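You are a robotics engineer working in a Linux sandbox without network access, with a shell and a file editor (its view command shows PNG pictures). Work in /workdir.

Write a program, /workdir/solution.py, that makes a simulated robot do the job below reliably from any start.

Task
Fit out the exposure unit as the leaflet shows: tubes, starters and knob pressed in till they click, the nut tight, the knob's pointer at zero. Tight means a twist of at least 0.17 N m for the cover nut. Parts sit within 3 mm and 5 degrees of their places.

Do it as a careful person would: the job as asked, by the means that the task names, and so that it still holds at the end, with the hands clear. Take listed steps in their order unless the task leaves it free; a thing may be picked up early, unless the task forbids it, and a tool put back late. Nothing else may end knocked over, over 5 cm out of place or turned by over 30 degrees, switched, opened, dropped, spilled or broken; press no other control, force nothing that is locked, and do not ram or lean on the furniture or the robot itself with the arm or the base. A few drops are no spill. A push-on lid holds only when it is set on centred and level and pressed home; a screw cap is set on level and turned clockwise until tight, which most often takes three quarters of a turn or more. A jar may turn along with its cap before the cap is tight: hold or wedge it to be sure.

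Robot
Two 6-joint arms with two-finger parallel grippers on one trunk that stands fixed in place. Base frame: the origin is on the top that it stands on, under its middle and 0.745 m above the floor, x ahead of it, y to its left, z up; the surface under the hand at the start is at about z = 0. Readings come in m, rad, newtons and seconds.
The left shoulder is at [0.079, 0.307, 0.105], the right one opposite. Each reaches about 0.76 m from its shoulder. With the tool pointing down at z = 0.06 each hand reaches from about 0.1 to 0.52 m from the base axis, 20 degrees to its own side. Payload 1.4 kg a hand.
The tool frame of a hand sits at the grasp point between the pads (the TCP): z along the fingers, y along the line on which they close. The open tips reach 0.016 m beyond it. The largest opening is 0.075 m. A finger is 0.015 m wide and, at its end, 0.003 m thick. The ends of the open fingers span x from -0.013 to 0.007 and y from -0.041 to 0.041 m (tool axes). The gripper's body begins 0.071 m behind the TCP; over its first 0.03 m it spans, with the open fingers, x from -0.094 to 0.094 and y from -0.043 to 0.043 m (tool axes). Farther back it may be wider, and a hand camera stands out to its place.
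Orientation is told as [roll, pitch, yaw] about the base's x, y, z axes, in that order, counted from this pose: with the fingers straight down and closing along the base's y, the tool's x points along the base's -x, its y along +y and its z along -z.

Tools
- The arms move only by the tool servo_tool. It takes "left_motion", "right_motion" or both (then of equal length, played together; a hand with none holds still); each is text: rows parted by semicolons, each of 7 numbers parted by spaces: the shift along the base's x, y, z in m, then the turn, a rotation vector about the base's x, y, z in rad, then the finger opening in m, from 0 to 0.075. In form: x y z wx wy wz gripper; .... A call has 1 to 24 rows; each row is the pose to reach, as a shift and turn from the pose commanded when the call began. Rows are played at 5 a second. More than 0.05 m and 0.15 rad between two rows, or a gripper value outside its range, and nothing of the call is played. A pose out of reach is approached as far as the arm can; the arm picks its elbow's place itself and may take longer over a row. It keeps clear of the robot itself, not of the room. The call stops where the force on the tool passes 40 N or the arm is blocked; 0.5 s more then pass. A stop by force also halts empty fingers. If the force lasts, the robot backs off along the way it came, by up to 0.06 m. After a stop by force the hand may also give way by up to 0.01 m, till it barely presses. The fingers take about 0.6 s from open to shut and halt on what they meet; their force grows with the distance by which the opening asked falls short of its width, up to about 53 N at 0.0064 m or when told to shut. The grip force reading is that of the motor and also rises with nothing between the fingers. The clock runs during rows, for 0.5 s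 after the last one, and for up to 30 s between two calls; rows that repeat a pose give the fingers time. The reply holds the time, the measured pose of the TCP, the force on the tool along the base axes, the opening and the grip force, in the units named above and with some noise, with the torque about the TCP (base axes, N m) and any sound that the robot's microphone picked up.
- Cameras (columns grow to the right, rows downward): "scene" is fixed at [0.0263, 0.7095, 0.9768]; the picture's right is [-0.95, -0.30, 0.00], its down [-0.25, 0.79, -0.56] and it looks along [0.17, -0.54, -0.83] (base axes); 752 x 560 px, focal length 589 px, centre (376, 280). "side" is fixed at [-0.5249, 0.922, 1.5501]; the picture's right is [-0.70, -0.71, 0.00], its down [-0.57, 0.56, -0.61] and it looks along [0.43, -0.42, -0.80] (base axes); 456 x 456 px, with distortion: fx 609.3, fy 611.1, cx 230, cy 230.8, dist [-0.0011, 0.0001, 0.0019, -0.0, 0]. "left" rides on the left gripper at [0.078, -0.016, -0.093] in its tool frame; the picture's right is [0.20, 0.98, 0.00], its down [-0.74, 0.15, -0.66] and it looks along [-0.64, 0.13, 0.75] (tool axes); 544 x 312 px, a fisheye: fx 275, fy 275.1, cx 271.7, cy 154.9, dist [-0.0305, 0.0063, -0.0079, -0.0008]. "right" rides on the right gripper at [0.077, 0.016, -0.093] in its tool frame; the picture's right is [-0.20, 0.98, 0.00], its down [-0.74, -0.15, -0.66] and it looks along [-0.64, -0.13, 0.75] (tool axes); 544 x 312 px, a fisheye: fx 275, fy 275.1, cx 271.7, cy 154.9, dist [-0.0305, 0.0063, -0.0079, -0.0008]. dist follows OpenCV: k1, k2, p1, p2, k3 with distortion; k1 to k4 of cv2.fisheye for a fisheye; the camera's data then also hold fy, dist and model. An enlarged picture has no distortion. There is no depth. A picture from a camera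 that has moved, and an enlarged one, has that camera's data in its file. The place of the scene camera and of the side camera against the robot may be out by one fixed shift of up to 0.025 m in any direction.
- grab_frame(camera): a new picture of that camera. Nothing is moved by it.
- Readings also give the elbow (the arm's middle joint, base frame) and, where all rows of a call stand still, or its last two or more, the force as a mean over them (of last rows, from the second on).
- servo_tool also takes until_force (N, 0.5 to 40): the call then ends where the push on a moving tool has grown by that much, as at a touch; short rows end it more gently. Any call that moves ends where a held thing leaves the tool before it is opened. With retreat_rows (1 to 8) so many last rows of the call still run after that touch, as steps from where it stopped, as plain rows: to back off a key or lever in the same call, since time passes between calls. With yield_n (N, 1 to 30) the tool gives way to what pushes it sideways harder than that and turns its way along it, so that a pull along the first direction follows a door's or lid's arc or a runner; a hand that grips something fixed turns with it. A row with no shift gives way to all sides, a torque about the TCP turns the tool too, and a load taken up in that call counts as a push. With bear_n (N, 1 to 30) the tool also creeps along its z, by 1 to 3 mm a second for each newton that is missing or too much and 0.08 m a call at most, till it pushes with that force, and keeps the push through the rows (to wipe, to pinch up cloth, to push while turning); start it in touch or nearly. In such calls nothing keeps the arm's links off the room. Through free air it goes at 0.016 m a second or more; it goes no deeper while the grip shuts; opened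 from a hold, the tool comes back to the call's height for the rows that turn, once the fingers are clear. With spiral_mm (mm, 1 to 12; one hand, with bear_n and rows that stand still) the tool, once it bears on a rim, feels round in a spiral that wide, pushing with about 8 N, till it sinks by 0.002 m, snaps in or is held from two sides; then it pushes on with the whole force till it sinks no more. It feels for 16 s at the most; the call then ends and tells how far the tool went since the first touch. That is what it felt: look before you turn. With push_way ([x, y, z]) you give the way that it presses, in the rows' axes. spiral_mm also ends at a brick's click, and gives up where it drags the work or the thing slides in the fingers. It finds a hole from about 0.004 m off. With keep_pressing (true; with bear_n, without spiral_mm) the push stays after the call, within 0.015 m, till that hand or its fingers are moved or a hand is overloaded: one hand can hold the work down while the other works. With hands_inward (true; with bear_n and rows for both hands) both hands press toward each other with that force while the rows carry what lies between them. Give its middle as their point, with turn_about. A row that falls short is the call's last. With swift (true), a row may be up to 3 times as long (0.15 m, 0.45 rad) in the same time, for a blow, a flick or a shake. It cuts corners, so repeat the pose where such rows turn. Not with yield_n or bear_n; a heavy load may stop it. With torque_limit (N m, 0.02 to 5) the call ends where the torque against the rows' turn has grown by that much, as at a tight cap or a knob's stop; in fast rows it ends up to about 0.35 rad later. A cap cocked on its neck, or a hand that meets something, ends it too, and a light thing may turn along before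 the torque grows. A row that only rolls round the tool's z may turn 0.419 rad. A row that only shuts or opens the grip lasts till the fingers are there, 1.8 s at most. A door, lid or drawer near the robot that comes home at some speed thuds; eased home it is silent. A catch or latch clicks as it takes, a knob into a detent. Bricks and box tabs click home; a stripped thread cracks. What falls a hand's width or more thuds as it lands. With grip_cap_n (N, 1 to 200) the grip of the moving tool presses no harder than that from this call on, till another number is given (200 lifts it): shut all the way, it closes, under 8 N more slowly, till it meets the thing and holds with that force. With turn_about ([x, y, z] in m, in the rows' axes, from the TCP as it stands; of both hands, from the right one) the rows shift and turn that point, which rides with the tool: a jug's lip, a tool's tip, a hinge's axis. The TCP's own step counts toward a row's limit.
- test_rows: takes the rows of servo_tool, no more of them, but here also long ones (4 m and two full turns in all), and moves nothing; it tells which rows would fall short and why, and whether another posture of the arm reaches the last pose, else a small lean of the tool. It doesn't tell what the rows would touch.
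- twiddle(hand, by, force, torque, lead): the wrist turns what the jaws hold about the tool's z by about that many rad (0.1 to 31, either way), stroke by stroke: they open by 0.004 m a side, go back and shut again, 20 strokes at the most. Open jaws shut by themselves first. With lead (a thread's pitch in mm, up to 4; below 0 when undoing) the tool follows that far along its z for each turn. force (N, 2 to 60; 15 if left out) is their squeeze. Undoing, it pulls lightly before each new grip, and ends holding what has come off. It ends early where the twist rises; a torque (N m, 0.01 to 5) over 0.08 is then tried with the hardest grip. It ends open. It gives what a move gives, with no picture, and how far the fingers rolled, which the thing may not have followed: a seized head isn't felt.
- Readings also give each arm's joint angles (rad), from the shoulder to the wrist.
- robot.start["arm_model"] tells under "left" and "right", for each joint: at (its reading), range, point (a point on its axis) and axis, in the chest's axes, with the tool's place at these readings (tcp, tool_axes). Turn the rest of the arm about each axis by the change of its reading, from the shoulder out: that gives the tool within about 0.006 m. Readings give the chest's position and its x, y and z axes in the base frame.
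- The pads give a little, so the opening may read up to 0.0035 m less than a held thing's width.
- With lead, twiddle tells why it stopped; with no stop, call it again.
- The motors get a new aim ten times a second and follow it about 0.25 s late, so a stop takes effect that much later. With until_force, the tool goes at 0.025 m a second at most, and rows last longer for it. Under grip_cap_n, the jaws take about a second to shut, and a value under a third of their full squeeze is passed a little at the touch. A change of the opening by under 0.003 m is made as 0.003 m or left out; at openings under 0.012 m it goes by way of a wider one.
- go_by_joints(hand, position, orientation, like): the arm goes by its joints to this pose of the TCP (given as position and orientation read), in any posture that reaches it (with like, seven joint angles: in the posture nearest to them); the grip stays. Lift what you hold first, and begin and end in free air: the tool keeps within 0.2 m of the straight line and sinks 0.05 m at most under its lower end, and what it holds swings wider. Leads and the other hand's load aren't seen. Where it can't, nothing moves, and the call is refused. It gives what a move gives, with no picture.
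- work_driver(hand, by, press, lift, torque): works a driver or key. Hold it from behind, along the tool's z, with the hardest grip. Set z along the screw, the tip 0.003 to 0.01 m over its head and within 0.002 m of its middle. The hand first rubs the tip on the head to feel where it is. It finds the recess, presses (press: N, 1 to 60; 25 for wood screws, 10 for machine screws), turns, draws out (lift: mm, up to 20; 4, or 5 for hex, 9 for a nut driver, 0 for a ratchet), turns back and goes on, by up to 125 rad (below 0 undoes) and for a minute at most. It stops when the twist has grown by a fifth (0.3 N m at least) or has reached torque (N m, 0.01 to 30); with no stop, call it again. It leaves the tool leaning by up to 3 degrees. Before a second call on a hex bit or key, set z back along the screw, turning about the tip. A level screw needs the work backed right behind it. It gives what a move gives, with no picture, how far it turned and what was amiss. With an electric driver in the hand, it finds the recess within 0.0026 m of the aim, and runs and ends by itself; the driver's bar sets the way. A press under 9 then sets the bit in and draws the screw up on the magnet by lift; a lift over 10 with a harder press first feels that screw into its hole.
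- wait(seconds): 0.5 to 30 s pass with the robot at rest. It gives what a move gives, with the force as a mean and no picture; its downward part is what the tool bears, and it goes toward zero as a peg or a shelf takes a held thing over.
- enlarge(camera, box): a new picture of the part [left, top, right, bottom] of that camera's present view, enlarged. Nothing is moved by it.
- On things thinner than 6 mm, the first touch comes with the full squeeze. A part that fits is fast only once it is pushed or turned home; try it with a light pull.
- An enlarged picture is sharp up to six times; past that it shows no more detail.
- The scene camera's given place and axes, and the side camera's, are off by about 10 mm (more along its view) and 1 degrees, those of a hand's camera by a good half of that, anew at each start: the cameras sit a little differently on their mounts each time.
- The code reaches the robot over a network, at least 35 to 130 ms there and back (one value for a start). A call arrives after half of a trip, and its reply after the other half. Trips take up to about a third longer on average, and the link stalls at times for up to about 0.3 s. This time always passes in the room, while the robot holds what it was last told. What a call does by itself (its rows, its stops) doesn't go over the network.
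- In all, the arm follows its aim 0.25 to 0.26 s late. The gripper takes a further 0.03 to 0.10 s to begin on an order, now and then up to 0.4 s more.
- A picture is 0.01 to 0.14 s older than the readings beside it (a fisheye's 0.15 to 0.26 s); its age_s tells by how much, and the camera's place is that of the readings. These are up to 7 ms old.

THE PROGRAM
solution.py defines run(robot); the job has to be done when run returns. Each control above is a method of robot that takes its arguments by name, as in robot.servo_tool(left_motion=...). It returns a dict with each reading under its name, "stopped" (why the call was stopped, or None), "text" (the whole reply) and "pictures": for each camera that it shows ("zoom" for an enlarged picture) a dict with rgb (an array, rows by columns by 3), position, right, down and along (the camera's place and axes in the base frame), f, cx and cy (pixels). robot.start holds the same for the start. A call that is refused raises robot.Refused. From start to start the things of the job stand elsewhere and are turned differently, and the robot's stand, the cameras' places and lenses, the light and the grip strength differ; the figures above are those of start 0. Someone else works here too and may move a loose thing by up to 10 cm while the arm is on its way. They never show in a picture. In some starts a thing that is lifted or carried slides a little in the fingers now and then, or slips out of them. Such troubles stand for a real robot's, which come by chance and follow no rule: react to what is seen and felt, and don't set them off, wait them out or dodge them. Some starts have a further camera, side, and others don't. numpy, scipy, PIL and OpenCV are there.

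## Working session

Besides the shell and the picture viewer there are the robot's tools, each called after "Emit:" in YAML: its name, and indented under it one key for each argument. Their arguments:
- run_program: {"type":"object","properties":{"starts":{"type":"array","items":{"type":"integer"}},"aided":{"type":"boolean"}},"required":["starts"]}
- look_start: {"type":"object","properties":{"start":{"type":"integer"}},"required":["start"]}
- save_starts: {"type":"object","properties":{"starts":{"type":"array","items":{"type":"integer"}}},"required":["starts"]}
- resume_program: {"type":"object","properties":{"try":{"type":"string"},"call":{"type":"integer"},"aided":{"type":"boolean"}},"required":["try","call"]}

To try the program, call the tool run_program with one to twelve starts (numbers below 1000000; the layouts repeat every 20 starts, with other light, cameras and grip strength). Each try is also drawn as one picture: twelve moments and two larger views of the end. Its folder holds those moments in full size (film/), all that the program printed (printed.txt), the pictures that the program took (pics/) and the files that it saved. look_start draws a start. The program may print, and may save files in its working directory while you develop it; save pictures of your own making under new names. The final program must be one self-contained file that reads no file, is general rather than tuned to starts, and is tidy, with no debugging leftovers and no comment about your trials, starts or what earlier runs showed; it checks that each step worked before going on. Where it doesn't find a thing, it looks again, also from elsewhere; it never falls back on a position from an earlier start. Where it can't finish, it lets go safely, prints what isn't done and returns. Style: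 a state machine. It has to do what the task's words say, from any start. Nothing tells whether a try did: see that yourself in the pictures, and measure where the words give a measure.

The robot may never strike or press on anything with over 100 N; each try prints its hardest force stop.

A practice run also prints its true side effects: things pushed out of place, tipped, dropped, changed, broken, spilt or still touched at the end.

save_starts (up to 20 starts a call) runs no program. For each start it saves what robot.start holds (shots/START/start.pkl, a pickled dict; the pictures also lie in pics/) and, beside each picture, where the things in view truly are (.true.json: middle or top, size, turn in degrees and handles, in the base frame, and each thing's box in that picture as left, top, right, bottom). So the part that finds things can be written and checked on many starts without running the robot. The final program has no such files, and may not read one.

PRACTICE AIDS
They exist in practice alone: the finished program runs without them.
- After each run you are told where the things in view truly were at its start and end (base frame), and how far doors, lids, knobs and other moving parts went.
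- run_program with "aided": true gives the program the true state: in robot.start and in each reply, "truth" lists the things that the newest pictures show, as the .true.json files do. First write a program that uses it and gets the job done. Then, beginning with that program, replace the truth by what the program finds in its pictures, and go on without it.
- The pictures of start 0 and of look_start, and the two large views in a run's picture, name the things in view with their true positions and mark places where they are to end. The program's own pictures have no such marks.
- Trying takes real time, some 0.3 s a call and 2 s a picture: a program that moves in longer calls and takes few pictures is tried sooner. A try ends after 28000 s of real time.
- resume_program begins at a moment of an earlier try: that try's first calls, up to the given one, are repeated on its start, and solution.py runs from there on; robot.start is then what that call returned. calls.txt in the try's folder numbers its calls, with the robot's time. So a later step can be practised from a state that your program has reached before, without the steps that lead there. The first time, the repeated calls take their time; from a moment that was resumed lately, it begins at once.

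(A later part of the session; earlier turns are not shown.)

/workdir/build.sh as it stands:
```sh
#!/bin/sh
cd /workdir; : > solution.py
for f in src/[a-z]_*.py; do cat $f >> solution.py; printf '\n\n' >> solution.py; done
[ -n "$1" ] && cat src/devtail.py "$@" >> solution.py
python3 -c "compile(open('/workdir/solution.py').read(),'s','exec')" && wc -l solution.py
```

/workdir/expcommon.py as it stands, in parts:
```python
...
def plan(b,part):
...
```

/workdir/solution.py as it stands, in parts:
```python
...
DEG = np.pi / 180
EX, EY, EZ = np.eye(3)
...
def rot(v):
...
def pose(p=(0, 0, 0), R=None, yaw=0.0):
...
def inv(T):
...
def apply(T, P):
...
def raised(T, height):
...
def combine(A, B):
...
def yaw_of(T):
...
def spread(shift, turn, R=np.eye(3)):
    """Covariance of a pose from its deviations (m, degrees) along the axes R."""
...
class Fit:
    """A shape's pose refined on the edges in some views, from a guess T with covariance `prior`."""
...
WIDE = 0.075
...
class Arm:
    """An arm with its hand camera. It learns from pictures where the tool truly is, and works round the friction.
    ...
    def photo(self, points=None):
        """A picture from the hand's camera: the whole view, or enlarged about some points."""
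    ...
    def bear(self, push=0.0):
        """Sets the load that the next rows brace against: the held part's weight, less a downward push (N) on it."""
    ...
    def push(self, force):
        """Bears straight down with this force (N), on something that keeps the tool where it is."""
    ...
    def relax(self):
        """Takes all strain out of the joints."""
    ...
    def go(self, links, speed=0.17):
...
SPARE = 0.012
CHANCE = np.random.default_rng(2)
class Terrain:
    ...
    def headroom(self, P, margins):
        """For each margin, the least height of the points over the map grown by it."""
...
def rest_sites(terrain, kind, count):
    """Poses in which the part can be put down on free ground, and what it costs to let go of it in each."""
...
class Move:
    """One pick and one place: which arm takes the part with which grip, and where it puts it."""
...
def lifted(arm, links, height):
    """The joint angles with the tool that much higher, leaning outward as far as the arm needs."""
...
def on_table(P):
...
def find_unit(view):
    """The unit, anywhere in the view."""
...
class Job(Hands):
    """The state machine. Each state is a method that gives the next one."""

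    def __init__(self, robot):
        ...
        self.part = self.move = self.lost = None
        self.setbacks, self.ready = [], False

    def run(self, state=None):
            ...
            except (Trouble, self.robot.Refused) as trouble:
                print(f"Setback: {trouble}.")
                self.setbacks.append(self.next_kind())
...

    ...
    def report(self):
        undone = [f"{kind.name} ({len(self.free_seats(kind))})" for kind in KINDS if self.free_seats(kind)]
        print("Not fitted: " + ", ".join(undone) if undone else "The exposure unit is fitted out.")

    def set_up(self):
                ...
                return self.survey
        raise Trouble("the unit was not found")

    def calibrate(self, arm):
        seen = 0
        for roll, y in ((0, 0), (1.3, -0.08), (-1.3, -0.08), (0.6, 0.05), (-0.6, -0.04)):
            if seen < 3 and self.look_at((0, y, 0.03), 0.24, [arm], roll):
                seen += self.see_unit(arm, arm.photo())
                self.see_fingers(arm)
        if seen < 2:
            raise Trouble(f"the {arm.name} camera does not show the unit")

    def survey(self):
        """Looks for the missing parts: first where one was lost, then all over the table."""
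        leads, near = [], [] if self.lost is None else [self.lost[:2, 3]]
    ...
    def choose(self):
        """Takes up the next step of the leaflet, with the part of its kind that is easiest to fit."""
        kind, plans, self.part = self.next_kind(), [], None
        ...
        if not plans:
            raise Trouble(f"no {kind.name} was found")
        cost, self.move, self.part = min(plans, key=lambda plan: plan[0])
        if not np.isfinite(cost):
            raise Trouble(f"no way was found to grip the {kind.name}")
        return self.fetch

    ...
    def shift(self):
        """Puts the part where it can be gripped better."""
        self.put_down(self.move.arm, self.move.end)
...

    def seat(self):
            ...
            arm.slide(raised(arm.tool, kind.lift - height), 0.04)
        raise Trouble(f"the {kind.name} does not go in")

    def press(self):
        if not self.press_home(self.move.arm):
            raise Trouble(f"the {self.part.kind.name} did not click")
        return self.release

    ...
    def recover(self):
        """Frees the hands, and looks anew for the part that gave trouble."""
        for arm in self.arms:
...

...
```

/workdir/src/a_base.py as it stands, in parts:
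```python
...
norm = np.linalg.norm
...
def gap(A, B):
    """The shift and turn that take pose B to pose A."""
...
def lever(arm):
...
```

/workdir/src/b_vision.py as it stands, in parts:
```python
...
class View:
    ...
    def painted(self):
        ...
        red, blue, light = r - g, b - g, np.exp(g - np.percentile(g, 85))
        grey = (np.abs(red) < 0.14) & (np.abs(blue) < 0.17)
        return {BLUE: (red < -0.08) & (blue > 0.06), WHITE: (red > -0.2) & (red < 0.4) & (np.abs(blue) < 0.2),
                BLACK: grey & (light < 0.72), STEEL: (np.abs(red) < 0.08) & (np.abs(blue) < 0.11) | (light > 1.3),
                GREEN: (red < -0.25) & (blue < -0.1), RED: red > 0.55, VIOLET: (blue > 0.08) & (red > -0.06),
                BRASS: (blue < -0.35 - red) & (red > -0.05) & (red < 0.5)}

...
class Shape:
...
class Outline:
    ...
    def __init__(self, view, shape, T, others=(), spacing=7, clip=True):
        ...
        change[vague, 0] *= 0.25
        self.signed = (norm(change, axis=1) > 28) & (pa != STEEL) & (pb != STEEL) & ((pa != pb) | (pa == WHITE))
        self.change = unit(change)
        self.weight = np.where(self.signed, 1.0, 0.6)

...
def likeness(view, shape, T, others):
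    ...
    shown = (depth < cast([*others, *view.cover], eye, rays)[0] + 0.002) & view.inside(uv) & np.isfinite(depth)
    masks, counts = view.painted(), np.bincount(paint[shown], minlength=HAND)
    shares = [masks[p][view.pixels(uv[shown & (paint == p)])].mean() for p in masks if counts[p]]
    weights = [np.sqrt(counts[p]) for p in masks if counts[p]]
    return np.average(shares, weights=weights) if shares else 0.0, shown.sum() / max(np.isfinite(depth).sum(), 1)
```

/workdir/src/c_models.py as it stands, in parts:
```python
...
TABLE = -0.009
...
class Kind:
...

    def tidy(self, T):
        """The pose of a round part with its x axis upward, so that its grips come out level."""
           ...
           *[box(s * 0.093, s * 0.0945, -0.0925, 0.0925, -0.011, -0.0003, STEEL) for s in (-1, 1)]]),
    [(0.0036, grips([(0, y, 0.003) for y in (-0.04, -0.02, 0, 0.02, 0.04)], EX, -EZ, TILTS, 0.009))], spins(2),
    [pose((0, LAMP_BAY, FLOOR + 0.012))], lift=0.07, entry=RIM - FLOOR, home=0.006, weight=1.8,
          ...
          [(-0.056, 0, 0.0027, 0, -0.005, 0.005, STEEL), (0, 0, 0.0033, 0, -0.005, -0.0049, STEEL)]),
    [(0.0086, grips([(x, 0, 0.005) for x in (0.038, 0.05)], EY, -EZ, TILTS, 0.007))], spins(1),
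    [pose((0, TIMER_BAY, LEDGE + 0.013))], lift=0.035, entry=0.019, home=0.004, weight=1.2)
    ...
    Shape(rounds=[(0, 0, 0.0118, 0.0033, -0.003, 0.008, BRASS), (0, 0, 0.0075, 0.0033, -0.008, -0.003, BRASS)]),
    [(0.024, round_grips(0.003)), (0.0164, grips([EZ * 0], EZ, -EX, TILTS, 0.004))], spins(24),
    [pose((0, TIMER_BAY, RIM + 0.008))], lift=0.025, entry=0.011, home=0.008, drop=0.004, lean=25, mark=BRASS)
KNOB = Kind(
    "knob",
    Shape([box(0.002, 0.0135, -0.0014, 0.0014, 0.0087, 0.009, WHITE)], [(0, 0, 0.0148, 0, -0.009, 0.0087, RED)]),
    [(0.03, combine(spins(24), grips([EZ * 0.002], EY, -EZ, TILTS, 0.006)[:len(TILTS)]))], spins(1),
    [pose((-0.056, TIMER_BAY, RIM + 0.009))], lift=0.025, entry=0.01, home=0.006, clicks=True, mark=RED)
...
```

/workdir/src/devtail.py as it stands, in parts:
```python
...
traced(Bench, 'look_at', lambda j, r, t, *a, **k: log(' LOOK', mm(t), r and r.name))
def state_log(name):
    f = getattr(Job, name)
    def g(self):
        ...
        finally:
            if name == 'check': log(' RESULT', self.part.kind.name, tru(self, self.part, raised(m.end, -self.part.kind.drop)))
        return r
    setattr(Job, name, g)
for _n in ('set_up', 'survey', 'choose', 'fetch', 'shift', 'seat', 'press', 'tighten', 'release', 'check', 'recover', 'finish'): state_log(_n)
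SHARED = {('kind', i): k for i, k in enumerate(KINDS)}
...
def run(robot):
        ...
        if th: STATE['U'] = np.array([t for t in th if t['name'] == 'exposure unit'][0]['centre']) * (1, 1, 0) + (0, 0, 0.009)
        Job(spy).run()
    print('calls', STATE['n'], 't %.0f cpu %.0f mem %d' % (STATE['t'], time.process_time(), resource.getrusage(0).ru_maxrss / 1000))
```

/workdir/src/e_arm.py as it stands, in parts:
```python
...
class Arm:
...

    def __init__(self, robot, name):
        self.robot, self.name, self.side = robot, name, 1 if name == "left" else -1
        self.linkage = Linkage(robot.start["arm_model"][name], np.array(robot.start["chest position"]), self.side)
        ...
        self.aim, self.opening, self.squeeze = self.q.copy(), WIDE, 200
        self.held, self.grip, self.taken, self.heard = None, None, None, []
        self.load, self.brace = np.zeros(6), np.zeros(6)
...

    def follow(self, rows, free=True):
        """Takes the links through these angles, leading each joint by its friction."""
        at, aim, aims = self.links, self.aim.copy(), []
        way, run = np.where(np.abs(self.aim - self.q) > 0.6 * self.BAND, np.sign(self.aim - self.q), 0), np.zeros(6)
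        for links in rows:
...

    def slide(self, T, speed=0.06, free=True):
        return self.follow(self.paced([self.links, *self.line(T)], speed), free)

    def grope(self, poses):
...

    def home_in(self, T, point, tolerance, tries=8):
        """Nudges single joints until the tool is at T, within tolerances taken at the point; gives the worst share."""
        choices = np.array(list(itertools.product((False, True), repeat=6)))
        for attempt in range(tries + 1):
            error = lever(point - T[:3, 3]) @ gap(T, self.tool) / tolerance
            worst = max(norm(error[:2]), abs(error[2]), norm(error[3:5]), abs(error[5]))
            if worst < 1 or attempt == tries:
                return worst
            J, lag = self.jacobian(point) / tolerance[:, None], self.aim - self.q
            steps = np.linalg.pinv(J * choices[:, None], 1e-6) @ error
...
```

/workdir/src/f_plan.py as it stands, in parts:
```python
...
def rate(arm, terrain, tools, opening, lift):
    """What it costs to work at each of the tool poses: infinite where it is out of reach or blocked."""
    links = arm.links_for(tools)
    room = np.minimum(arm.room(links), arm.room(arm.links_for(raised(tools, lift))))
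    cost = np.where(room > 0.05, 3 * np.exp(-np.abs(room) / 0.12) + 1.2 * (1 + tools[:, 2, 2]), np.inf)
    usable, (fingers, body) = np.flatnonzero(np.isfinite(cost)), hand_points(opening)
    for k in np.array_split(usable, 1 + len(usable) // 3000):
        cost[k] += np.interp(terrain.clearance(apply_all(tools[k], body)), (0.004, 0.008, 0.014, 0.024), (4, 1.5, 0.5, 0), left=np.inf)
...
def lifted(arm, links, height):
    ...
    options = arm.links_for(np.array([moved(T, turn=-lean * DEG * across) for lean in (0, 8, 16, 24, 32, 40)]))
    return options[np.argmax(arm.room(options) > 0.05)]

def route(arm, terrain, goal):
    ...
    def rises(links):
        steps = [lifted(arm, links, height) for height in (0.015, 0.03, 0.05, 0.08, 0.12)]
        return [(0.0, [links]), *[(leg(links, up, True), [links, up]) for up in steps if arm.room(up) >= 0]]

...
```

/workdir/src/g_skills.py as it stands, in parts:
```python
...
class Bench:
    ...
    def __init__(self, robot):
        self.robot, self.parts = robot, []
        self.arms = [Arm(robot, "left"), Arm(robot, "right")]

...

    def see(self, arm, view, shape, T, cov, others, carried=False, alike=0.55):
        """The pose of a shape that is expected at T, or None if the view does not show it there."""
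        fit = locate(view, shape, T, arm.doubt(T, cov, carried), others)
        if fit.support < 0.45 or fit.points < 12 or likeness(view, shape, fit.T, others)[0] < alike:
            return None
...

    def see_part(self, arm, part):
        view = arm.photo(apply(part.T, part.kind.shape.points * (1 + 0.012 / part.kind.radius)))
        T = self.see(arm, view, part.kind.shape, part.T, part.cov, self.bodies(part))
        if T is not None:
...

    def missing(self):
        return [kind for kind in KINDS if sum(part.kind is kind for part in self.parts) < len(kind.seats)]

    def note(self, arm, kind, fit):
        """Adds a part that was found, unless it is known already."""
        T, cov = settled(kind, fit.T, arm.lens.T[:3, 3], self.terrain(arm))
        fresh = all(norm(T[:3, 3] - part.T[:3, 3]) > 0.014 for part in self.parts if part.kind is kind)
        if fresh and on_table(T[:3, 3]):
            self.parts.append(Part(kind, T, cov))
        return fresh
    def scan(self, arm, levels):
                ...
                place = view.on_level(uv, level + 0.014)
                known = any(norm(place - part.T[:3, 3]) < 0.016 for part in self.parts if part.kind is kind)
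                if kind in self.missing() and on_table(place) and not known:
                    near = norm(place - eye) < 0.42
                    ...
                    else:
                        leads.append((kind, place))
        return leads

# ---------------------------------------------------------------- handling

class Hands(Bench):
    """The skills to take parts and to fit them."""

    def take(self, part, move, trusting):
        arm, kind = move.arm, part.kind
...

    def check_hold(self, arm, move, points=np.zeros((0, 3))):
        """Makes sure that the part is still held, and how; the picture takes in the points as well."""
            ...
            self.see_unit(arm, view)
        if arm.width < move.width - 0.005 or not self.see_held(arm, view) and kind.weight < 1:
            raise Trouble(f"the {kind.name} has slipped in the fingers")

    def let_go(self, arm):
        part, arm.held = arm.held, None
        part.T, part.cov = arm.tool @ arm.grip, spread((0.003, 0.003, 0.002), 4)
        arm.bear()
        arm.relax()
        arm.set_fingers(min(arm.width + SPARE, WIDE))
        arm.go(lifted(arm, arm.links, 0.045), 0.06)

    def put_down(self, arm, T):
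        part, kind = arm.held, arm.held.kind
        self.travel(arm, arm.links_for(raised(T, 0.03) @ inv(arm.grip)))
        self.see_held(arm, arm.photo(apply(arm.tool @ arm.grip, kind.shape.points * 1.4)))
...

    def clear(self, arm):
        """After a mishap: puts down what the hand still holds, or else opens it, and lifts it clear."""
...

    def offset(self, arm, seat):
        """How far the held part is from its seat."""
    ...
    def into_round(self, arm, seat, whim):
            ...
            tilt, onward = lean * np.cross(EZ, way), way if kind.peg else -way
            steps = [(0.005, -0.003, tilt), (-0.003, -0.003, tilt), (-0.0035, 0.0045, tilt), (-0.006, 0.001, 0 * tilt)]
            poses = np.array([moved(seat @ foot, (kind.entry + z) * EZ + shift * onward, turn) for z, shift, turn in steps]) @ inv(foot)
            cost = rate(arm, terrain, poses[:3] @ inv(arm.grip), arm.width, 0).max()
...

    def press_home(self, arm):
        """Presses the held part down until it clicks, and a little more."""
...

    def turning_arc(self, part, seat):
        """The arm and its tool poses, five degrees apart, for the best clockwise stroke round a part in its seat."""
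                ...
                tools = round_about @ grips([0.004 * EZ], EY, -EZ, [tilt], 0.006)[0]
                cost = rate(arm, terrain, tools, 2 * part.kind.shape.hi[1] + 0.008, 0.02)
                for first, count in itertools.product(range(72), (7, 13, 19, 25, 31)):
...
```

```bash
cd /workdir && cp -r src /tmp/src_ctx5 && python3 - <<'EOF'
import re
def sub(path, old, new, count=1):
    s = open(path).read()
    assert s.count(old) >= 1, (path, old)
    open(path, 'w').write(s.replace(old, new, count))

# ---- vision
sub('src/b_vision.py', '''        grey = (np.abs(red) < 0.14) & (np.abs(blue) < 0.17)
''', '''        grey = (np.abs(red) < 0.14) & (np.abs(blue) < 0.17)
        soft = cv2.GaussianBlur(self.rgb.astype(np.float32), (0, 0), 0.9)
        lead = soft[..., 1:2] - soft + 128
        greener = np.minimum(lead - cv2.medianBlur(np.clip(lead, 0, 255).astype(np.uint8), 25), lead - 124)[..., ::2].min(2) > 5
''')
sub('src/b_vision.py', 'GREEN: (red < -0.25) & (blue < -0.1), RED', 'GREEN: (red < -0.25) & (blue < -0.1) | greener, RED')
sub('src/b_vision.py', '''        self.signed = (norm(change, axis=1) > 28) & (pa != STEEL) & (pb != STEEL) & ((pa != pb) | (pa == WHITE))
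''', '''        shiny = (pa == STEEL) | (pb == STEEL) | vague & ((pa == WHITE) | (pb == WHITE))
        self.signed = (norm(change, axis=1) > 28) & ~shiny & ((pa != pb) | (pa == WHITE))
''')
sub('src/b_vision.py', '''    masks, counts = view.painted(), np.bincount(paint[shown], minlength=HAND)
''', '''    masks, counts = view.painted(), np.bincount(paint[shown], minlength=HAND)
    counts[STEEL] *= counts[STEEL] == counts.sum()
''')

# ---- models
sub('src/c_models.py', '''KNOB = Kind(
    "knob",
    Shape([box(0.002, 0.0135, -0.0014, 0.0014, 0.0087, 0.009, WHITE)], [(0, 0, 0.0148, 0, -0.009, 0.0087, RED)]),
''', '''POINTER, KNOB_BODY = box(0.002, 0.0135, -0.0014, 0.0014, 0.0087, 0.009, WHITE), (0, 0, 0.0148, 0, -0.009, 0.0087, RED)
KNOB = Kind(
    "knob", Shape([POINTER], [KNOB_BODY]),
''')

# ---- arm
sub('src/e_arm.py', 'def __init__(self, robot, name):\n        self.robot, self.name, self.side = robot, name, 1 if name == "left" else -1',
    'def __init__(self, robot, name, heard):\n        self.robot, self.name, self.side, self.heard = robot, name, 1 if name == "left" else -1, heard')
sub('src/e_arm.py', 'self.held, self.grip, self.taken, self.heard = None, None, None, []', 'self.held = self.grip = self.taken = None')
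sub('src/e_arm.py', '''    def follow(self, rows, free=True):
        """Takes the links through these angles, leading each joint by its friction."""
        at, aim, aims = self.links, self.aim.copy(), []
''', '''    def follow(self, rows, free=True, start=None):
        """Takes the links from where they are, or were last sent, through these angles, leading each joint by its friction."""
        at, aim, aims = self.links if start is None else start, self.aim.copy(), []
''')
sub('src/e_arm.py', '''    def slide(self, T, speed=0.06, free=True):
        return self.follow(self.paced([self.links, *self.line(T)], speed), free)
''', '''    def slide(self, T, speed=0.06):
        sinking = T[2, 3] < self.tool[2, 3]
        self.follow(self.paced([self.links, *self.line(T)], speed))
        if sinking and self.tool[2, 3] > T[2, 3] + 0.009:
            raise Trouble(f"something is under the {self.name} hand")
''')
sub('src/e_arm.py', '''    def home_in(self, T, point, tolerance, tries=8):
        """Nudges single joints until the tool is at T, within tolerances taken at the point; gives the worst share."""
        choices = np.array(list(itertools.product((False, True), repeat=6)))
        for attempt in range(tries + 1):
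            error = lever(point - T[:3, 3]) @ gap(T, self.tool) / tolerance
            worst = max(norm(error[:2]), abs(error[2]), norm(error[3:5]), abs(error[5]))
            if worst < 1 or attempt == tries:
                return worst
''', '''    def home_in(self, T, point, tolerance):
        """Nudges single joints until the tool is at T, within tolerances taken at the point."""
        choices, pressed = np.array(list(itertools.product((False, True), repeat=6))), 0.0
        for _ in range(4):
            error = lever(point - T[:3, 3]) @ gap(T, self.tool) / tolerance
            pressed -= error[2] * tolerance[2]
            if max(norm(error[:2]), abs(error[2]), norm(error[3:5]), abs(error[5])) < 1:
                return
            if pressed > 0.014:
                raise Trouble(f"something is under the {self.name} hand")
''')

# ---- planning
sub('src/f_plan.py', '''    links = arm.links_for(tools)
    room =''', '''    if len(tools) > 20000:
        return np.concatenate([rate(arm, terrain, half, opening, lift) for half in np.array_split(tools, 2)])
    links = arm.links_for(tools)
    room =''')
sub('src/f_plan.py', 'len(usable) // 3000', 'len(usable) // 1500')
EOF
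grep -n "tries\|slide(.*free\|home_in" src/[a-z]_*.py src/devtail.py
```

```text
src/b_vision.py:327:def locate(view, shape, T, cov, others=(), tries=14):
src/b_vision.py:337:    steps = np.random.default_rng(1).multivariate_normal(np.zeros(6), cov, tries) * (np.arange(tries) > 0)[:, None]
src/e_arm.py:229:    def home_in(self, T, point, tolerance):
src/g_skills.py:180:        arm.home_in(tool(0), apply(tool(0), EZ * 0.01), np.array([0.0013, 0.0013, 0.001, 0.03, 0.03, 0.03]), tries=4)
src/g_skills.py:282:            arm.home_in(poses[0] @ inv(arm.grip), apply(poses[0], kind.shape.lo[2] * EZ), tolerance, tries=3)
src/devtail.py:39:_home = Arm.home_in
src/devtail.py:40:def home_in(self, T, point, tol, **kw):
src/devtail.py:43:Arm.home_in = home_in
```

```bash
cd /workdir && for r in runs/010_* runs/011_*; do awk '/STATE fetch/{k=$8} /fingers/ && /\(0,\)/{print k, $6, $7}' $r/log.txt; done | sort | uniq -c | awk '{printf "%s %s %s; ", $2,$3,$4}'; echo; grep -h "HOLD\|fit .*\(reflector\|pane\)" runs/010_*/log.txt | grep -B1 HOLD | grep "fit" | cut -c1-110 | head -40
```

```text
knob 0.0281 59.2; knob 0.0283 55.9; knob 0.0283 57.6; knob 0.0283 58.1; knob 0.0288 58.0; knob 0.0289 52.5; nut 0.0213 55.9; nut 0.0215 52.5; nut 0.0215 56.3; nut 0.0215 57.8; nut 0.0224 57.9; nut 0.0225 56.4; nut 0.0226 58.8; nut 0.0227 59.4; pane 0.0115 57.5; pane 0.0116 52.8; pane 0.0117 50.5; reflector 0.0055 49.5; reflector 0.0055 53.2; reflector 0.0055 57.8; reflector 0.0055 58.5; starter 0.0196 57.4; starter 0.0196 57.7; starter 0.0197 58.6; starter 0.0197 59.3; starter 0.0198 49.8; starter 0.0198 49.9; starter 0.0198 50.2; starter 0.0198 50.3; starter 0.0198 50.4; starter 0.0198 50.5; starter 0.0198 52.9; starter 0.0198 53.0; starter 0.0198 53.1; starter 0.0198 53.2; starter 0.0198 53.4; starter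 0.0198 55.9; starter 0.0198 56.1; starter 0.0198 56.3; starter 0.0198 58.0; starter 0.0198 58.1; starter 0.0198 58.3; starter 0.0198 59.0; starter 0.0199 52.9; starter 0.0199 53.0; starter 0.0199 53.2; starter 0.0199 58.3; starter 0.0199 59.1; starter 0.0200 58.0; starter 0.0201 54.0; starter 0.0340 52.4; starter 0.0340 57.0; timer 0.0095 50.0; timer 0.0095 52.8; timer 0.0095 53.2; timer 0.0095 56.3; timer 0.0095 57.9; timer 0.0095 58.0; timer 0.0095 58.1; timer 0.0095 59.2; timer 0.0097 49.8; tube 0.0143 49.6; tube 0.0143 49.9; tube 0.0143 50.3; tube 0.0144 52.6; tube 0.0144 53.2; tube 0.0145 50.1; tube 0.0145 58.2; 
[106]   fit f0106_017_reflector sup 0.75 n 428 moved (-0.4 -1.2 0.8)(-0.0 0.0 -0.2) pri (0.7 1.1 1.4) post (0.
[111]   fit f0111_020_reflector sup 0.75 n 427 moved (-0.1 -0.2 -0.0)(-0.2 -0.1 0.1) pri (0.6 1.1 1.4) post (0
[113]   fit f0113_022_reflector sup 0.73 n 428 moved (-0.0 -0.0 0.1)(0.0 0.1 0.0) pri (0.6 1.1 1.4) post (0.2 
[122]   fit f0122_024_reflector sup 0.72 n 404 moved (-0.3 0.1 0.3)(0.2 0.6 0.0) pri (3.0 3.0 3.0) post (0.1 1
[644]   fit f0644_169_pane sup 0.85 n 150 moved (0.0 -0.1 -0.2)(-0.1 -0.0 0.1) pri (0.6 2.1 2.4) post (0.2 0.4
[652]   fit f0652_172_pane sup 0.72 n 150 moved (-0.0 0.2 -0.3)(0.1 -0.1 -0.1) pri (0.5 2.1 2.4) post (0.2 0.4
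[654]   fit f0654_174_pane sup 0.65 n 150 moved (-0.0 -0.1 -0.1)(0.0 0.0 0.0) pri (0.5 2.1 2.4) post (0.2 0.5 
[661]   fit f0661_177_pane sup 0.67 n 150 moved (-0.1 -0.1 -0.3)(-0.0 -0.1 -0.0) pri (0.5 2.1 2.5) post (0.2 0
[663]   fit f0663_179_pane sup 0.66 n 150 moved (-0.0 0.0 0.0)(0.1 0.1 -0.1) pri (0.5 2.1 2.5) post (0.2 0.5 0
[113]   fit f0113_017_reflector sup 0.62 n 303 moved (0.0 -0.2 0.4)(-0.3 -0.0 -0.5) pri (0.4 1.1 1.0) post (0.
[138]   fit f0138_021_reflector sup 0.47 n 274 moved (-0.4 0.1 -1.8)(1.1 2.4 0.5) pri (0.7 0.9 1.0) post (0.5 
[142]   fit f0142_024_reflector sup 0.58 n 285 moved (0.1 -0.1 -1.7)(-1.6 -0.4 0.6) pri (0.4 1.1 1.0) post (0.
[144]   fit f0144_026_reflector sup 0.59 n 282 moved (0.1 -0.5 -1.2)(-1.0 -0.8 -0.6) pri (0.4 1.1 1.0) post (0
[153]   fit f0153_028_reflector sup 0.67 n 397 moved (-0.3 0.5 0.5)(-0.2 0.6 -0.1) pri (3.0 3.0 3.0) post (0.1
[917]   fit f0917_245_pane sup 0.89 n 178 moved (-0.7 0.2 -0.4)(-0.2 0.2 0.1) pri (2.5 0.9 3.3) post (0.5 0.3 
[921]   fit f0921_248_pane sup 0.64 n 175 moved (-0.7 -0.5 -5.5)(-1.1 4.7 -0.3) pri (2.5 0.9 3.3) post (0.6 0.
[923]   fit f0923_250_pane sup 0.73 n 175 moved (0.1 0.0 -0.2)(0.1 0.0 0.0) pri (2.6 0.9 3.3) post (0.6 0.4 0.
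[71]   fit f0071_018_reflector sup 0.71 n 286 moved (-0.2 -0.0 -0.3)(-0.3 0.3 0.0) pri (0.4 1.1 1.0) post (0.2
[77]   fit f0077_021_reflector sup 0.70 n 287 moved (-0.1 -0.1 0.3)(-0.2 -0.0 0.0) pri (0.4 1.1 1.0) post (0.1
[79]   fit f0079_023_reflector sup 0.70 n 288 moved (-0.1 0.0 0.1)(-0.1 0.0 -0.1) pri (0.4 1.1 1.0) post (0.1 
[88]   fit f0088_025_reflector sup 0.68 n 326 moved (0.0 1.6 0.2)(-0.1 0.0 -0.2) pri (3.0 3.1 3.0) post (0.1 1
[565]   fit f0565_181_pane sup 0.85 n 148 moved (0.4 0.3 -0.4)(-0.1 0.1 -0.3) pri (2.0 0.6 2.5) post (0.2 0.2 
[570]   fit f0570_184_pane sup 0.70 n 149 moved (0.1 0.1 -0.4)(0.2 0.1 0.0) pri (0.5 2.1 2.5) post (0.2 0.2 0.
[572]   fit f0572_186_pane sup 0.68 n 149 moved (0.0 0.0 0.0)(0.0 0.0 0.0) pri (0.5 2.1 2.5) post (0.2 0.2 0.3
```

```bash
cd /workdir && python3 - <<'EOF'
def sub(path, old, new, count=1):
    s = open(path).read()
    assert s.count(old) >= 1, (path, old)
    open(path, 'w').write(s.replace(old, new, count))
def between(path, a, b, new):
    s = open(path).read(); i = s.index(a); j = s.index(b, i) if b else len(s)
    open(path, 'w').write(s[:i] + new + s[j:])
sub('src/c_models.py', '[(0.0036, grips', '[(0.006, grips')
sub('src/c_models.py', '[(0.0086, grips', '[(0.0095, grips')
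sub('src/c_models.py', '[(0.024, round_grips', '[(0.0232, round_grips')
G = 'src/g_skills.py'
sub(G, '''        self.robot, self.parts = robot, []
        self.arms = [Arm(robot, "left"), Arm(robot, "right")]''', '''        self.robot, self.parts, self.heard = robot, [], []
        self.arms = [Arm(robot, name, self.heard) for name in ("left", "right")]''')
sub(G, 'carried=False, alike=0.55):', 'carried=False, alike=0.55, support=0.45):')
sub(G, 'if fit.support < 0.45 or', 'if fit.support < support or')
sub(G, 'T = self.see(arm, view, part.kind.shape, part.T, part.cov, self.bodies(part))', 'T = self.see(arm, view, part.kind.shape, part.T, part.cov, self.bodies(part), support=0.33)')
sub(G, '''    def missing(self):''', '''    def see_pointer(self, arm, knob):
        """The angle by which the seated knob's pointer is off zero."""
        if self.see_unit(arm, arm.photo()) and self.see_part(arm, knob):
            T, view = pose(knob.T[:3, 3], yaw=yaw_of(knob.T)), arm.photo(apply(knob.T, 0.025 * AROUND))
            fit = Fit([view], Shape([POINTER]), T, spread((0.001, 0.001, 0.0001), (0.1, 0.1, 8)),
                      [(Shape(rounds=[KNOB_BODY]), T)], widths=(5, 3, 1.5, 1), spacing=3)
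            if fit.support > 0.5:
                return yaw_of(fit.T)
        raise Trouble("the knob's pointer does not show")

    def missing(self):''')
sub(G, '''                        leads.append((kind, place))''', '''                        leads.append((kind, place[:2]))''')

between(G, '    def take(self, part, move, trusting):', '    def check_hold', '''    def grasp(self, part, move, trusting):
        """Comes down on the part, aiming by eye on the way, and shuts the fingers on it."""
        arm, kind = move.arm, part.kind

        def tool(height):
            return raised(kind.nearest(part.T, move.start) @ move.grip, height)

        self.travel(arm, arm.links_for(tool(0.05)))
        self.open_wide(arm)
        for height in (0.02, 0.0):
            if not self.see_part(arm, part) and not trusting:
                raise Trouble(f"the {kind.name} is not where it was")
            if height:
                arm.set_fingers(move.width + SPARE)
            arm.slide(tool(height))
        arm.home_in(tool(0), apply(tool(0), EZ * 0.01), np.array([0.0013, 0.0013, 0.001, 0.03, 0.03, 0.03]))
        off = gap(inv(tool(0)) @ arm.tool, pose()) * (1, 0, 1, 0, 1, 0)
        self.pinch(arm, kind, move.width)
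        arm.held, arm.grip = part, inv(move.grip @ pose(off[:3], rot(off[3:])))
        arm.taken = arm.grip

    @staticmethod
    def pinch(arm, kind, width, squeeze=200):
        arm.set_fingers(0, squeeze)
        if not -0.004 < arm.width - width < 0.003:
            raise Trouble(f"the fingers missed the {kind.name}")

''')
sub(G, 'if arm.width < move.width - 0.005 or', 'if arm.width < move.width - 0.004 or')
between(G, '    def let_go(self, arm):', '    def put_down', '''    def let_go(self, arm):
        """Opens the hand and lifts it clear."""
        part, arm.held = arm.held, None
        if part:
            part.T, part.cov = arm.tool @ arm.grip, spread((0.003, 0.003, 0.002), 4)
        arm.bear()
        arm.relax()
        arm.set_fingers(min(arm.width + SPARE, WIDE) if arm.opening == 0 else arm.opening)
        arm.go(lifted(arm, arm.links, 0.045), 0.06)

''')
between(G, '    def clear(self, arm):', '    def offset', '''    def put_away(self, arm, origin):
        """Puts the held part back where it came from, or else on free ground, or else straight down."""
        kind, terrain = arm.held.kind, self.terrain(arm, arm.held)
        sites, cost = rest_sites(terrain, kind, 3000)
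        sites, cost = combine(np.array([origin, *sites]), kind.turns), np.repeat([-5, *cost], len(kind.turns))
        cost = cost + rate(arm, terrain, sites @ inv(arm.grip), arm.width + SPARE, 0.03)
        cost += 4 * norm(sites[:, :3, 3] - arm.tool[:3, 3], axis=1)
        arm.bear()
        try:
            if np.isfinite(cost.min()):
                return self.put_down(arm, sites[cost.argmin()])
        except Trouble as trouble:
            print(f"Setback: {trouble}.")
        if arm.held and arm.width > 0.002:
            below = np.vstack([apply(arm.grip, kind.cloud), *hand_points(arm.width)])
            arm.go(lifted(arm, arm.links, -max(terrain.headroom(apply(arm.tool, below), [0])[0], 0)), 0.04)
        self.let_go(arm)

''')
sub(G, '''            steps = [(0.005, -0.003, tilt), (-0.003, -0.003, tilt), (-0.0035, 0.0045, tilt), (-0.006, 0.001, 0 * tilt)]
''', '''            before, past = (-0.003, 0.006) if kind.peg else (-0.0024, 0.011)
            steps = [(0.005, before, tilt), (-0.003, before, tilt), (-0.0035, past, tilt), (-0.0045, 0.6 * past, 0 * tilt),
                     (-0.007, 0.001, 0 * tilt)]
''')
sub(G, 'kind.shape.lo[2] * EZ), tolerance, tries=3)\n        arm.heard.clear()\n', 'kind.shape.lo[2] * EZ), tolerance)\n')
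between(G, '    def press_home(self, arm):', '    def turning_arc', '''    def clicked(self):
        """Whether a catch has been heard to take, and not to let go again."""
        catches = [sound for sound in self.heard if sound in ("snap", "click", "pop")]
        return bool(catches) and catches[-1] != "pop"

    def press_home(self, arm):
        """Presses the held part down until it clicks, and a little more."""
        for force in (12, 18, 23, 28, 32):
            done = self.clicked()
            arm.push(force)
            if done:
                break
        arm.push(0)

''')
s = open(G).read().rstrip('\n') + '''

    def come_round(self, arm, part, tool):
        """Brings the open fingers down on either side of a seated round part."""
        self.travel(arm, arm.links_for(raised(tool, 0.03)))
        arm.set_fingers(part.kind.widths[0] + 0.011)
        self.see_unit(arm, arm.photo())
        arm.slide(tool)
        arm.home_in(tool, apply(tool, EZ * 0.01), np.array([0.0015, 0.0015, 0.002, 0.03, 0.03, 0.05]))

    def run_down(self, arm, tools):
        """One stroke on the nut with a light grip, and the way back; tells whether the nut has begun to bite."""
        self.pinch(arm, NUT, NUT.widths[0], squeeze=20)
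        arm.follow(arm.links_for(raised(tools[1:], -0.002)), free=False)
        bites = arm.twist > 0.15
        arm.set_fingers(NUT.widths[0] + 0.011, 20)
        arm.follow(arm.links_for(tools[::-1]))
        return bites

    def pull_tight(self, arm, tools):
        """Turns the nut step by step with the hardest grip; tells whether the twist has shown it to be tight."""
        self.pinch(arm, NUT, NUT.widths[0])
        links, twists = arm.links_for(tools), [0.0]
        for before, after in zip(links, links[1:]):
            arm.follow([after], free=False, start=before)
            twists.append(arm.twist)
            if min(twists[-2:]) > TIGHT:
                return True
        arm.set_fingers(NUT.widths[0] + 0.011)
        arm.follow(links[::-1])
        return False
'''
s = s.replace('''# ---------------------------------------------------------------- handling

''', '''# ---------------------------------------------------------------- handling

TIGHT = 0.33  # N m as read; the wrist's friction makes up about 0.06 of it


''')
open(G, 'w').write(s)
EOF
cat > src/h_job.py <<'EOF'
# ---------------------------------------------------------------- the job

SWEEP = [(-0.13, -0.27), (-0.11, -0.47), (0.12, -0.41), (0.05, -0.23), (-0.11, 0.33), (0.13, 0.38), (-0.18, 0.0)]
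WIDER = [(x, y) for y in np.arange(-0.55, 0.56, 0.22) for x in (-0.25, -0.04, 0.15)]


class Job(Hands):
    """The state machine. Each state is a method that gives the next one."""

    def __init__(self, robot):
        super().__init__(robot)
        self.part = self.move = self.arm = self.lost = None
        self.setbacks, self.ready, self.tight = [], False, False

    def run(self, state):
        while state:
            try:
                state = state()
            except (Trouble, self.robot.Refused) as trouble:
                print(f"Setback: {trouble}.")
                self.setbacks.append(self.next_kind())
                state = self.recover if self.setbacks.count(self.next_kind()) < 14 else None
        undone = [f"{kind.name} ({len(self.free_seats(kind))})" for kind in KINDS if self.free_seats(kind)]
        print("Not fitted: " + ", ".join(undone) if undone else "The exposure unit is fitted out.")

    def next_kind(self):
        return next((kind for kind in KINDS if self.free_seats(kind)), None)

    def free_seats(self, kind):
        return [seat for seat in kind.seats if not any(part.seat is seat for part in self.parts)]

    def set_up(self):
        """Finds the unit, and from it how the arms and their cameras truly stand."""
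        for arm in self.arms:
            arm.go(arm.parked)
            self.see_fingers(arm)
        for y in (0.15, -0.1, 0.4):
            for arm in self.arms:
                arm.base = pose((-0.35, -y, TABLE))
            arm = self.look_at((0, 0, 0.03), 0.27)
            fit = arm and find_unit(arm.photo())
            if fit:
                for each in self.arms:
                    each.base = inv(pose(fit.T[:3, 3] * (1, 1, 0), yaw=yaw_of(fit.T))) @ each.base
                self.calibrate(arm)
                self.calibrate(self.other(arm))
                self.ready = True
                return self.survey
        raise Trouble("the unit was not found")

    def survey(self):
        """Looks for the missing parts: where one was lost or where parts are laid out, then at what caught the eye,
        then all over the table."""
        lost, visited = self.lost, []
        wanted = [lost.kind] if lost else KINDS
        agenda = [(0, None, place) for place in ([lost.T[:2, 3]] if lost else SWEEP)] + [(2, None, place) for place in WIDER]
        while agenda and any(kind in wanted for kind in self.missing()):
            fellows = [lost] if lost else [part for part in self.parts if part.kind in self.missing()]
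            anchor = np.mean([part.T[:2, 3] for part in fellows or self.parts[:1]] or [(0, 0)], axis=0)
            agenda.sort(key=lambda entry: entry[0] + (entry[0] == 2) * norm(entry[2] - anchor))
            _, kind, place = agenda.pop(0)
            again = sum(norm(np.subtract(place, earlier)) < 0.04 for earlier in visited)
            if kind and (again > 1 or kind not in self.missing() or self.known(kind, place)):
                continue
            visited.append(place)
            arm = self.look_at((*place, 0.01), 0.25 if kind else 0.3, roll=CHANCE.uniform(-1.5, 1.5) if again or self.setbacks else None)
            if arm:
                levels = (0, 0.025, 0.05) if lost and norm(place) < 0.25 else (0,)
                agenda += [(1, *lead) for lead in self.scan(arm, levels)]
        return self.choose

    def choose(self):
        """Takes up the next step of the leaflet, with the part of its kind that is easiest to fit."""
        kind, plans, self.part = self.next_kind(), [], None
        if kind is None:
            return self.finish
        for part in sorted((p for p in self.parts if p.kind is kind and p.seat is None), key=lambda p: -p.T[2, 2]):
            seats = [seat for seat in self.free_seats(kind) if kind.lies_in(part.T, seat)] or self.free_seats(kind)
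            terrains = [self.terrain(arm, part) for arm in self.arms]
            move = Move(self.arms, terrains, kind, kind.tidy(part.T), seats, min(self.setbacks.count(kind), 2))
            plans.append((move.cost, move, part))
            if move.cost < 4:
                break
        if not plans:
            raise Trouble(f"no {kind.name} was found")
        cost, self.move, self.part = min(plans, key=lambda plan: plan[0])
        self.arm = self.move.arm
        if kind is NUT and NUT.lies_in(self.part.T, NUT.seats[0]):
            return self.tighten
        if not np.isfinite(cost):
            raise Trouble(f"no way was found to grip the {kind.name}")
        return self.fetch

    def fetch(self):
        part, move = self.part, self.move
        confirmed, self.lost = bool(self.lost) and norm(part.T[:3, 3] - self.lost.T[:3, 3]) < 0.008, None
        self.grasp(part, move, trusting=confirmed)
        if move.seat is not None and part.kind.clicks and part.kind.lies_in(part.T, move.seat):
            return self.press
        self.arm.bear()
        self.arm.slide(raised(self.arm.tool, 0.04))
        self.heard.clear()
        self.check_hold(self.arm, move)
        return self.shift if move.seat is None else self.seat

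    def shift(self):
        """Puts the part where it can be gripped better."""
        self.put_down(self.arm, self.move.end)
        return self.choose

    def seat(self):
        kind = self.part.kind
        for attempt in range(2 if kind is TUBE else 4):
            height = self.insert(self.move, 3 * attempt)
            if height < kind.home:
                return self.press if kind.clicks else self.release
            self.arm.relax()
            self.arm.slide(raised(self.arm.tool, kind.lift - height), 0.04)
        raise Trouble(f"the {kind.name} does not go in")

    def press(self):
        self.press_home(self.arm)
        if not self.clicked():
            raise Trouble(f"the {self.part.kind.name} did not click")
        return self.release

    def release(self):
        kind = self.part.kind
        self.let_go(self.arm)
        if kind.clicks and not self.clicked():
            raise Trouble(f"the {kind.name} has come out of its catch")
        return {NUT: self.tighten, KNOB: self.dial}.get(kind, self.check)

    def tighten(self):
        """Screws the nut down stroke by stroke until it is tight."""
        self.arm, tools = self.turning_arc(self.part, NUT.seats[0])
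        self.come_round(self.arm, self.part, tools[0])
        for _ in range(10 * 72 // (len(tools) - 1)):
            if self.run_down(self.arm, tools) and self.pull_tight(self.arm, tools):
                self.let_go(self.arm)
                return self.check
        raise Trouble("the nut does not get tight")

    def dial(self):
        """Turns the knob until its pointer is at zero."""
        arm, knob, seat = self.arm, self.part, KNOB.seats[0]
        for _ in range(8):
            angle = self.see_pointer(arm, knob)
            if abs(angle) < 2 * DEG:
                return self.check
            arm, tools = self.turning_arc(knob, seat)
            self.arm, tool, turn = arm, tools[len(tools) // 2], np.clip(-1.1 * angle, -0.04 * len(tools), 0.04 * len(tools))
            self.come_round(arm, knob, tool)
            self.pinch(arm, KNOB, KNOB.widths[0], squeeze=20)
            about = pose(seat[:3, 3])
            turns = [about @ pose(yaw=a) @ inv(about) @ arm.tool for a in np.linspace(0, turn, 2 + int(abs(turn) / 0.08))[1:]]
            arm.follow(arm.links_for(np.array(turns)), free=False)
            self.let_go(arm)
            knob.T = knob.T @ pose(yaw=turn)
        raise Trouble("the knob's pointer does not come to zero")

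    def check(self):
        """Makes sure by eye that the part sits in its seat, if need be from other sides."""
        part, kind = self.part, self.part.kind
        seat = NUT.seats[0] if kind is NUT else self.move.seat
        for attempt in range(3):
            if attempt:
                self.look_at(seat[:3, 3], 0.2 + kind.radius / 2, [self.arm], roll=1.5 - attempt)
            part.T, part.cov = kind.nearest(seat, part.T), spread(0.003, 3)
            if self.see_unit(self.arm, self.arm.photo()) and self.see_part(self.arm, part):
                off = gap(part.T, kind.nearest(seat, part.T))
                if norm(off[:2]) < 0.003 and abs(off[2]) < 0.004 and norm(off[3:6 - (kind is KNOB)]) < 4 * DEG:
                    part.T, part.seat = kind.nearest(seat, part.T), seat
                    return self.choose
        raise Trouble(f"the {kind.name} does not sit in its place")

    def recover(self):
        """Frees the hands, and looks anew for the part that gave trouble."""
        for arm in self.arms:
            if arm.held and arm.width > 0.002 and not self.clicked():
                self.put_away(arm, self.move.start)
            elif arm.opening < WIDE:
                self.let_go(arm)
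        if self.setbacks.count(self.next_kind()) > 9:
            return self.finish
        if self.part in self.parts and self.part.seat is None:
            self.parts.remove(self.part)
            self.lost = self.part
        return self.survey if self.ready else self.set_up

    def finish(self):
        for arm in self.arms:
            self.travel(arm, arm.parked)


def run(robot):
    job = Job(robot)
    job.run(job.set_up)
EOF
python3 - <<'EOF'
def sub(path, old, new, count=1):
    s = open(path).read()
    assert s.count(old) >= 1, (path, old)
    open(path, 'w').write(s.replace(old, new, count))
G = '/workdir/src/g_skills.py'
sub(G, '''    def see_part(self, arm, part):''', '''    def calibrate(self, arm):
        """Looks at the unit and the fingers from several sides."""
        seen = 0
        for roll, y in ((0, 0), (1.3, -0.08), (-1.3, -0.08), (0.6, 0.05), (-0.6, -0.04)):
            if seen < 3 and self.look_at((0, y, 0.03), 0.24, [arm], roll):
                seen += self.see_unit(arm, arm.photo())
                self.see_fingers(arm)
        if seen < 2:
            raise Trouble(f"the {arm.name} camera does not show the unit")

    def see_part(self, arm, part):''')
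sub(G, '''    def note(self, arm, kind, fit):''', '''    def known(self, kind, place, within=0.016):
        return any(norm(place - part.T[:len(place), 3]) < within for part in self.parts if part.kind is kind)

    def note(self, arm, kind, fit):''')
sub(G, '''        fresh = all(norm(T[:3, 3] - part.T[:3, 3]) > 0.014 for part in self.parts if part.kind is kind)
        if fresh and on_table(T[:3, 3]):
''', '''        fresh = on_table(T[:3, 3]) and not self.known(kind, T[:3, 3], 0.014)
        if fresh:
''')
sub(G, '''                known = any(norm(place - part.T[:3, 3]) < 0.016 for part in self.parts if part.kind is kind)
                if kind in self.missing() and on_table(place) and not known:''', '''                if kind in self.missing() and on_table(place) and not self.known(kind, place):''')
sub('/workdir/src/c_models.py', '''    def tidy(self, T):''', '''    def lies_in(self, T, seat):
        """Whether a part at T has entered the seat, though it may not be home."""
        off = gap(T, self.nearest(seat, T))
        return norm(off[:2]) < 0.005 and off[2] < self.home + 0.001 and norm(off[3:5]) < 8 * DEG

    def tidy(self, T):''')
sub('/workdir/src/h_job.py', 'self.setbacks, self.ready, self.tight = [], False, False', 'self.setbacks, self.ready = [], False')
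D = '/workdir/src/devtail.py'
sub(D, "'tighten', 'release', 'check', 'recover'", "'tighten', 'dial', 'release', 'check', 'recover'")
sub(D, "        Job(spy).run()\n", "        job = Job(spy); job.run(job.set_up)\n    pickle.dump(TRACE, open('trace.pkl', 'wb'))\n")
sub(D, "def state_log(name):", """traced(Hands, 'run_down', lambda j, r, a, t: log('  STROKE', r, len(t), [x for x in TWISTS[-4:]]))
traced(Hands, 'pull_tight', lambda j, r, a, t: log('  PULL', r, TWISTS[-12:]))
traced(Bench, 'see_pointer', lambda j, r, a, k: log('  POINTER %.1f' % (r / DEG), tru(j, k)))
TWISTS = []
traced(Arm, 'follow', lambda a, r, *_, **k: TWISTS.append(a.twist))
def state_log(name):""")
sub(D, "if name == 'check': log(' RESULT', self.part.kind.name, tru(self, self.part, raised(m.end, -self.part.kind.drop)))", "if name == 'check': log(' RESULT', self.part.kind.name, tru(self, self.part))")
EOF
./build.sh /dev/null && python3 -m pyflakes solution.py 2>/dev/null | head; python3 -c "
import time; t=time.time(); exec(open('/workdir/solution.py').read().split('# ======================= dev only')[0]); print(time.time()-t, [(k.name,len(k.grips)) for k in KINDS])"
```

```text
1964 solution.py
1.898195743560791 [('reflector', 106), ('tube', 64), ('starter', 124), ('timer cover', 42), ('nut', 124), ('knob', 264), ('pane', 240)]
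```

```bash
cd /workdir && python3 - <<'EOF'
def sub(path, old, new, count=1):
    s = open(path).read()
    assert s.count(old) >= 1, (path, old)
    open(path, 'w').write(s.replace(old, new, count))
H='src/h_job.py'
sub(H, '''        self.arm.bear()
        self.arm.slide(raised(self.arm.tool, 0.04))
        self.heard.clear()
''', '''        self.heard.clear()
        self.arm.bear()
        self.arm.slide(raised(self.arm.tool, 0.04))
''')
sub(H, '''        if kind is None:
            return self.finish
        for part in sorted((p for p in self.parts if p.kind is kind and p.seat is None), key=lambda p: -p.T[2, 2]):
''', '''        self.rounds += 1
        if kind is None or self.rounds > 70:
            return self.finish
        loose = [part for part in self.parts if part.kind is kind and part.seat is None]
        inside = [part for part in loose if np.all(np.abs(part.T[:2, 3]) < UNIT.hi[:2])]
        for part in sorted(inside or loose, key=lambda part: -part.T[2, 2]):
''')
sub(H, 'self.setbacks, self.ready = [], False', 'self.setbacks, self.rounds, self.ready = [], 0, False')
sub(H, '''        confirmed, self.lost = bool(self.lost) and norm(part.T[:3, 3] - self.lost.T[:3, 3]) < 0.008, None
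        self.grasp(part, move, trusting=confirmed)
''', '''        self.grasp(part, move, trusting=bool(self.lost) and norm(part.T[:3, 3] - self.lost.T[:3, 3]) < 0.008)
''')
sub(H, '''                    part.T, part.seat = kind.nearest(seat, part.T), seat
''', '''                    part.T, part.seat, self.lost = kind.nearest(seat, part.T), seat, None
''')
sub(H, '''        for arm in self.arms:
            if arm.held and arm.width > 0.002 and not self.clicked():
                self.put_away(arm, self.move.start)
            elif arm.opening < WIDE:
                self.let_go(arm)
''', '''        arm = self.arm
        if arm and arm.held and arm.width > 0.002 and not self.clicked():
            self.put_away(arm, self.move.start)
        elif arm and arm.opening < WIDE:
            self.let_go(arm)
''')
sub(H, '''        wanted = [lost.kind] if lost else KINDS
''', '''        wanted = [self.next_kind()] if self.rounds else KINDS
''')
sub('src/f_plan.py', '''    return options[np.argmax(arm.room(options) > 0.05)]''', '''    return next(iter(options[arm.room(options) > 0.05]), links)''')
sub('src/f_plan.py', '''for up in steps if arm.room(up) >= 0]]''', '''for up in steps if up is not links]]''')
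G='src/g_skills.py'
sub(G, '2 * part.kind.shape.hi[1] + 0.008, 0.02)', 'part.kind.widths[0] + SPARE, 0.02)')
s=open(G).read().replace('widths[0] + 0.011','widths[0] + SPARE'); open(G,'w').write(s)
EOF
cat tp.py; cat ta.py
```

```text
exec(open('/workdir/devlib.py').read())
class Fake:
    def __init__(s,n): s.start=pickle.load(open(f'/workdir/shots/{n}/start.pkl','rb'))
NAMES={'reflector':REFLECTOR,'ultraviolet tube':TUBE,'lamp starter':STARTER,'timer cover':COVER,'cover nut':NUT,'timer knob':KNOB,'framed pane':PANE}
def truth_parts(things):
    U=np.array([t for t in things if t['name']=='exposure unit'][0]['centre'])*(1,1,0)+(0,0,0.009)
    out=[]
    for t in things:
        k=NAMES.get(t['name'])
        if not k: continue
        c=np.array(t['centre'])-U; y=np.radians(t['yaw'])
        if k is TUBE: R=rot(EZ*y)@LYING
        elif k in (STARTER,NUT) and t['tilt']>45: R=rot(EZ*(y-np.pi/2))@LYING
        else: R=rot(EZ*(y+np.pi/2))
        out.append([k,pose(c,R)])
    return U,out
if __name__=='__main__':
  for n in map(int,sys.argv[1:]):
    U,parts=truth_parts(json.load(open(f'/workdir/shots/{n}/pics/000_scene.true.json'))['things'])
    rb=Fake(n); arms=[Arm(rb,'left'),Arm(rb,'right')]
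    for a in arms: a.base=pose(-U)
    print('start',n,U)
    for kind in KINDS:
        seats=list(kind.seats)
        for part in [p for p in parts if p[0] is kind]:
            for step in range(4):
                t0=time.time()
                bodies=[(UNIT,pose()),(BOARD,pose()),(LEAFLET,pose()),(WALLS,pose()),(TUBE_REST,pose()),(STAND,pose(-U))]+[(p[0].shape,p[1]) for p in parts if p is not part]
                ter=Terrain([apply(T,P) for sh,T in bodies for P in sh.pieces])
                try: m=Move(arms,[ter,ter],kind,kind.tidy(part[1]),seats)
                except Trouble as e: print('   !!',e,part[1][:3,3]); break
                tl=lambda T: np.degrees(np.arccos(np.clip(-(T@m.grip)[2,2],-1,1)))
                print('  %-11s %-5s cost %.1f from %s tilt %.0f to %s tilt %.0f lean %.0f grip %s w %.3f %s %.1fs'%(kind.name,m.arm.name,m.cost,np.round(m.start[:3,3]*1000),tl(m.start),np.round(m.end[:3,3]*1000),tl(m.end),np.degrees(np.arccos(np.clip(m.end[2,2],-1,1))),np.round(m.grip[:3,3]*1000),m.width,'SEAT' if m.seat is not None else '',time.time()-t0))
                part[1]=m.end
                if m.seat is not None:
                    seats=[s for s in seats if s is not m.seat]; break
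                if kind.round and m.end[2,2]>0.9: part[1]=kind.resting(np.eye(3),*m.end[:2,3],0 if (m.end[0,3]>-0.195 and abs(m.end[1,3])<0.47) else TABLE)
exec(open('/workdir/tp.py').read().split("if __name__")[0])
for n in map(int,sys.argv[1:]):
    U,parts=truth_parts(json.load(open(f'/workdir/shots/{n}/pics/000_scene.true.json'))['things'])
    b=Job(Fake(n)); b.parts=[Part(COVER,COVER.seats[0],KNOWN),Part(NUT,NUT.seats[0],KNOWN)]
    def put(a,links): a.q=links-a.bias(links); a.q=links-a.bias(a.q); a.aim=a.q.copy()
    for a in b.arms: a.base=pose(-U); put(a,a.parked)
    import time; t=time.time()
    arm,tools=b.turning_arc(b.parts[1],NUT.seats[0]); print(n,U,arm.name,len(tools),tools[0][:3,2],arm.links_for(tools[[0,-1]])[:,5],time.time()-t)
    m=Move(b.arms,[b.terrain(a,b.parts[1]) for a in b.arms],NUT,pose((-0.1,-0.33,0.008)),NUT.seats); a=m.arm; a.held=b.parts[1]; a.grip=inv(m.grip); a.width=m.width; put(a,a.links_for(raised(m.end,.02)@m.grip))
    t=time.time(); p=b.into_round(a,NUT.nearest(NUT.seats[0],m.end),0); print('   ',a.name,m.cost,np.round(gap(p[0],NUT.nearest(NUT.seats[0],m.end)),3),time.time()-t)
```

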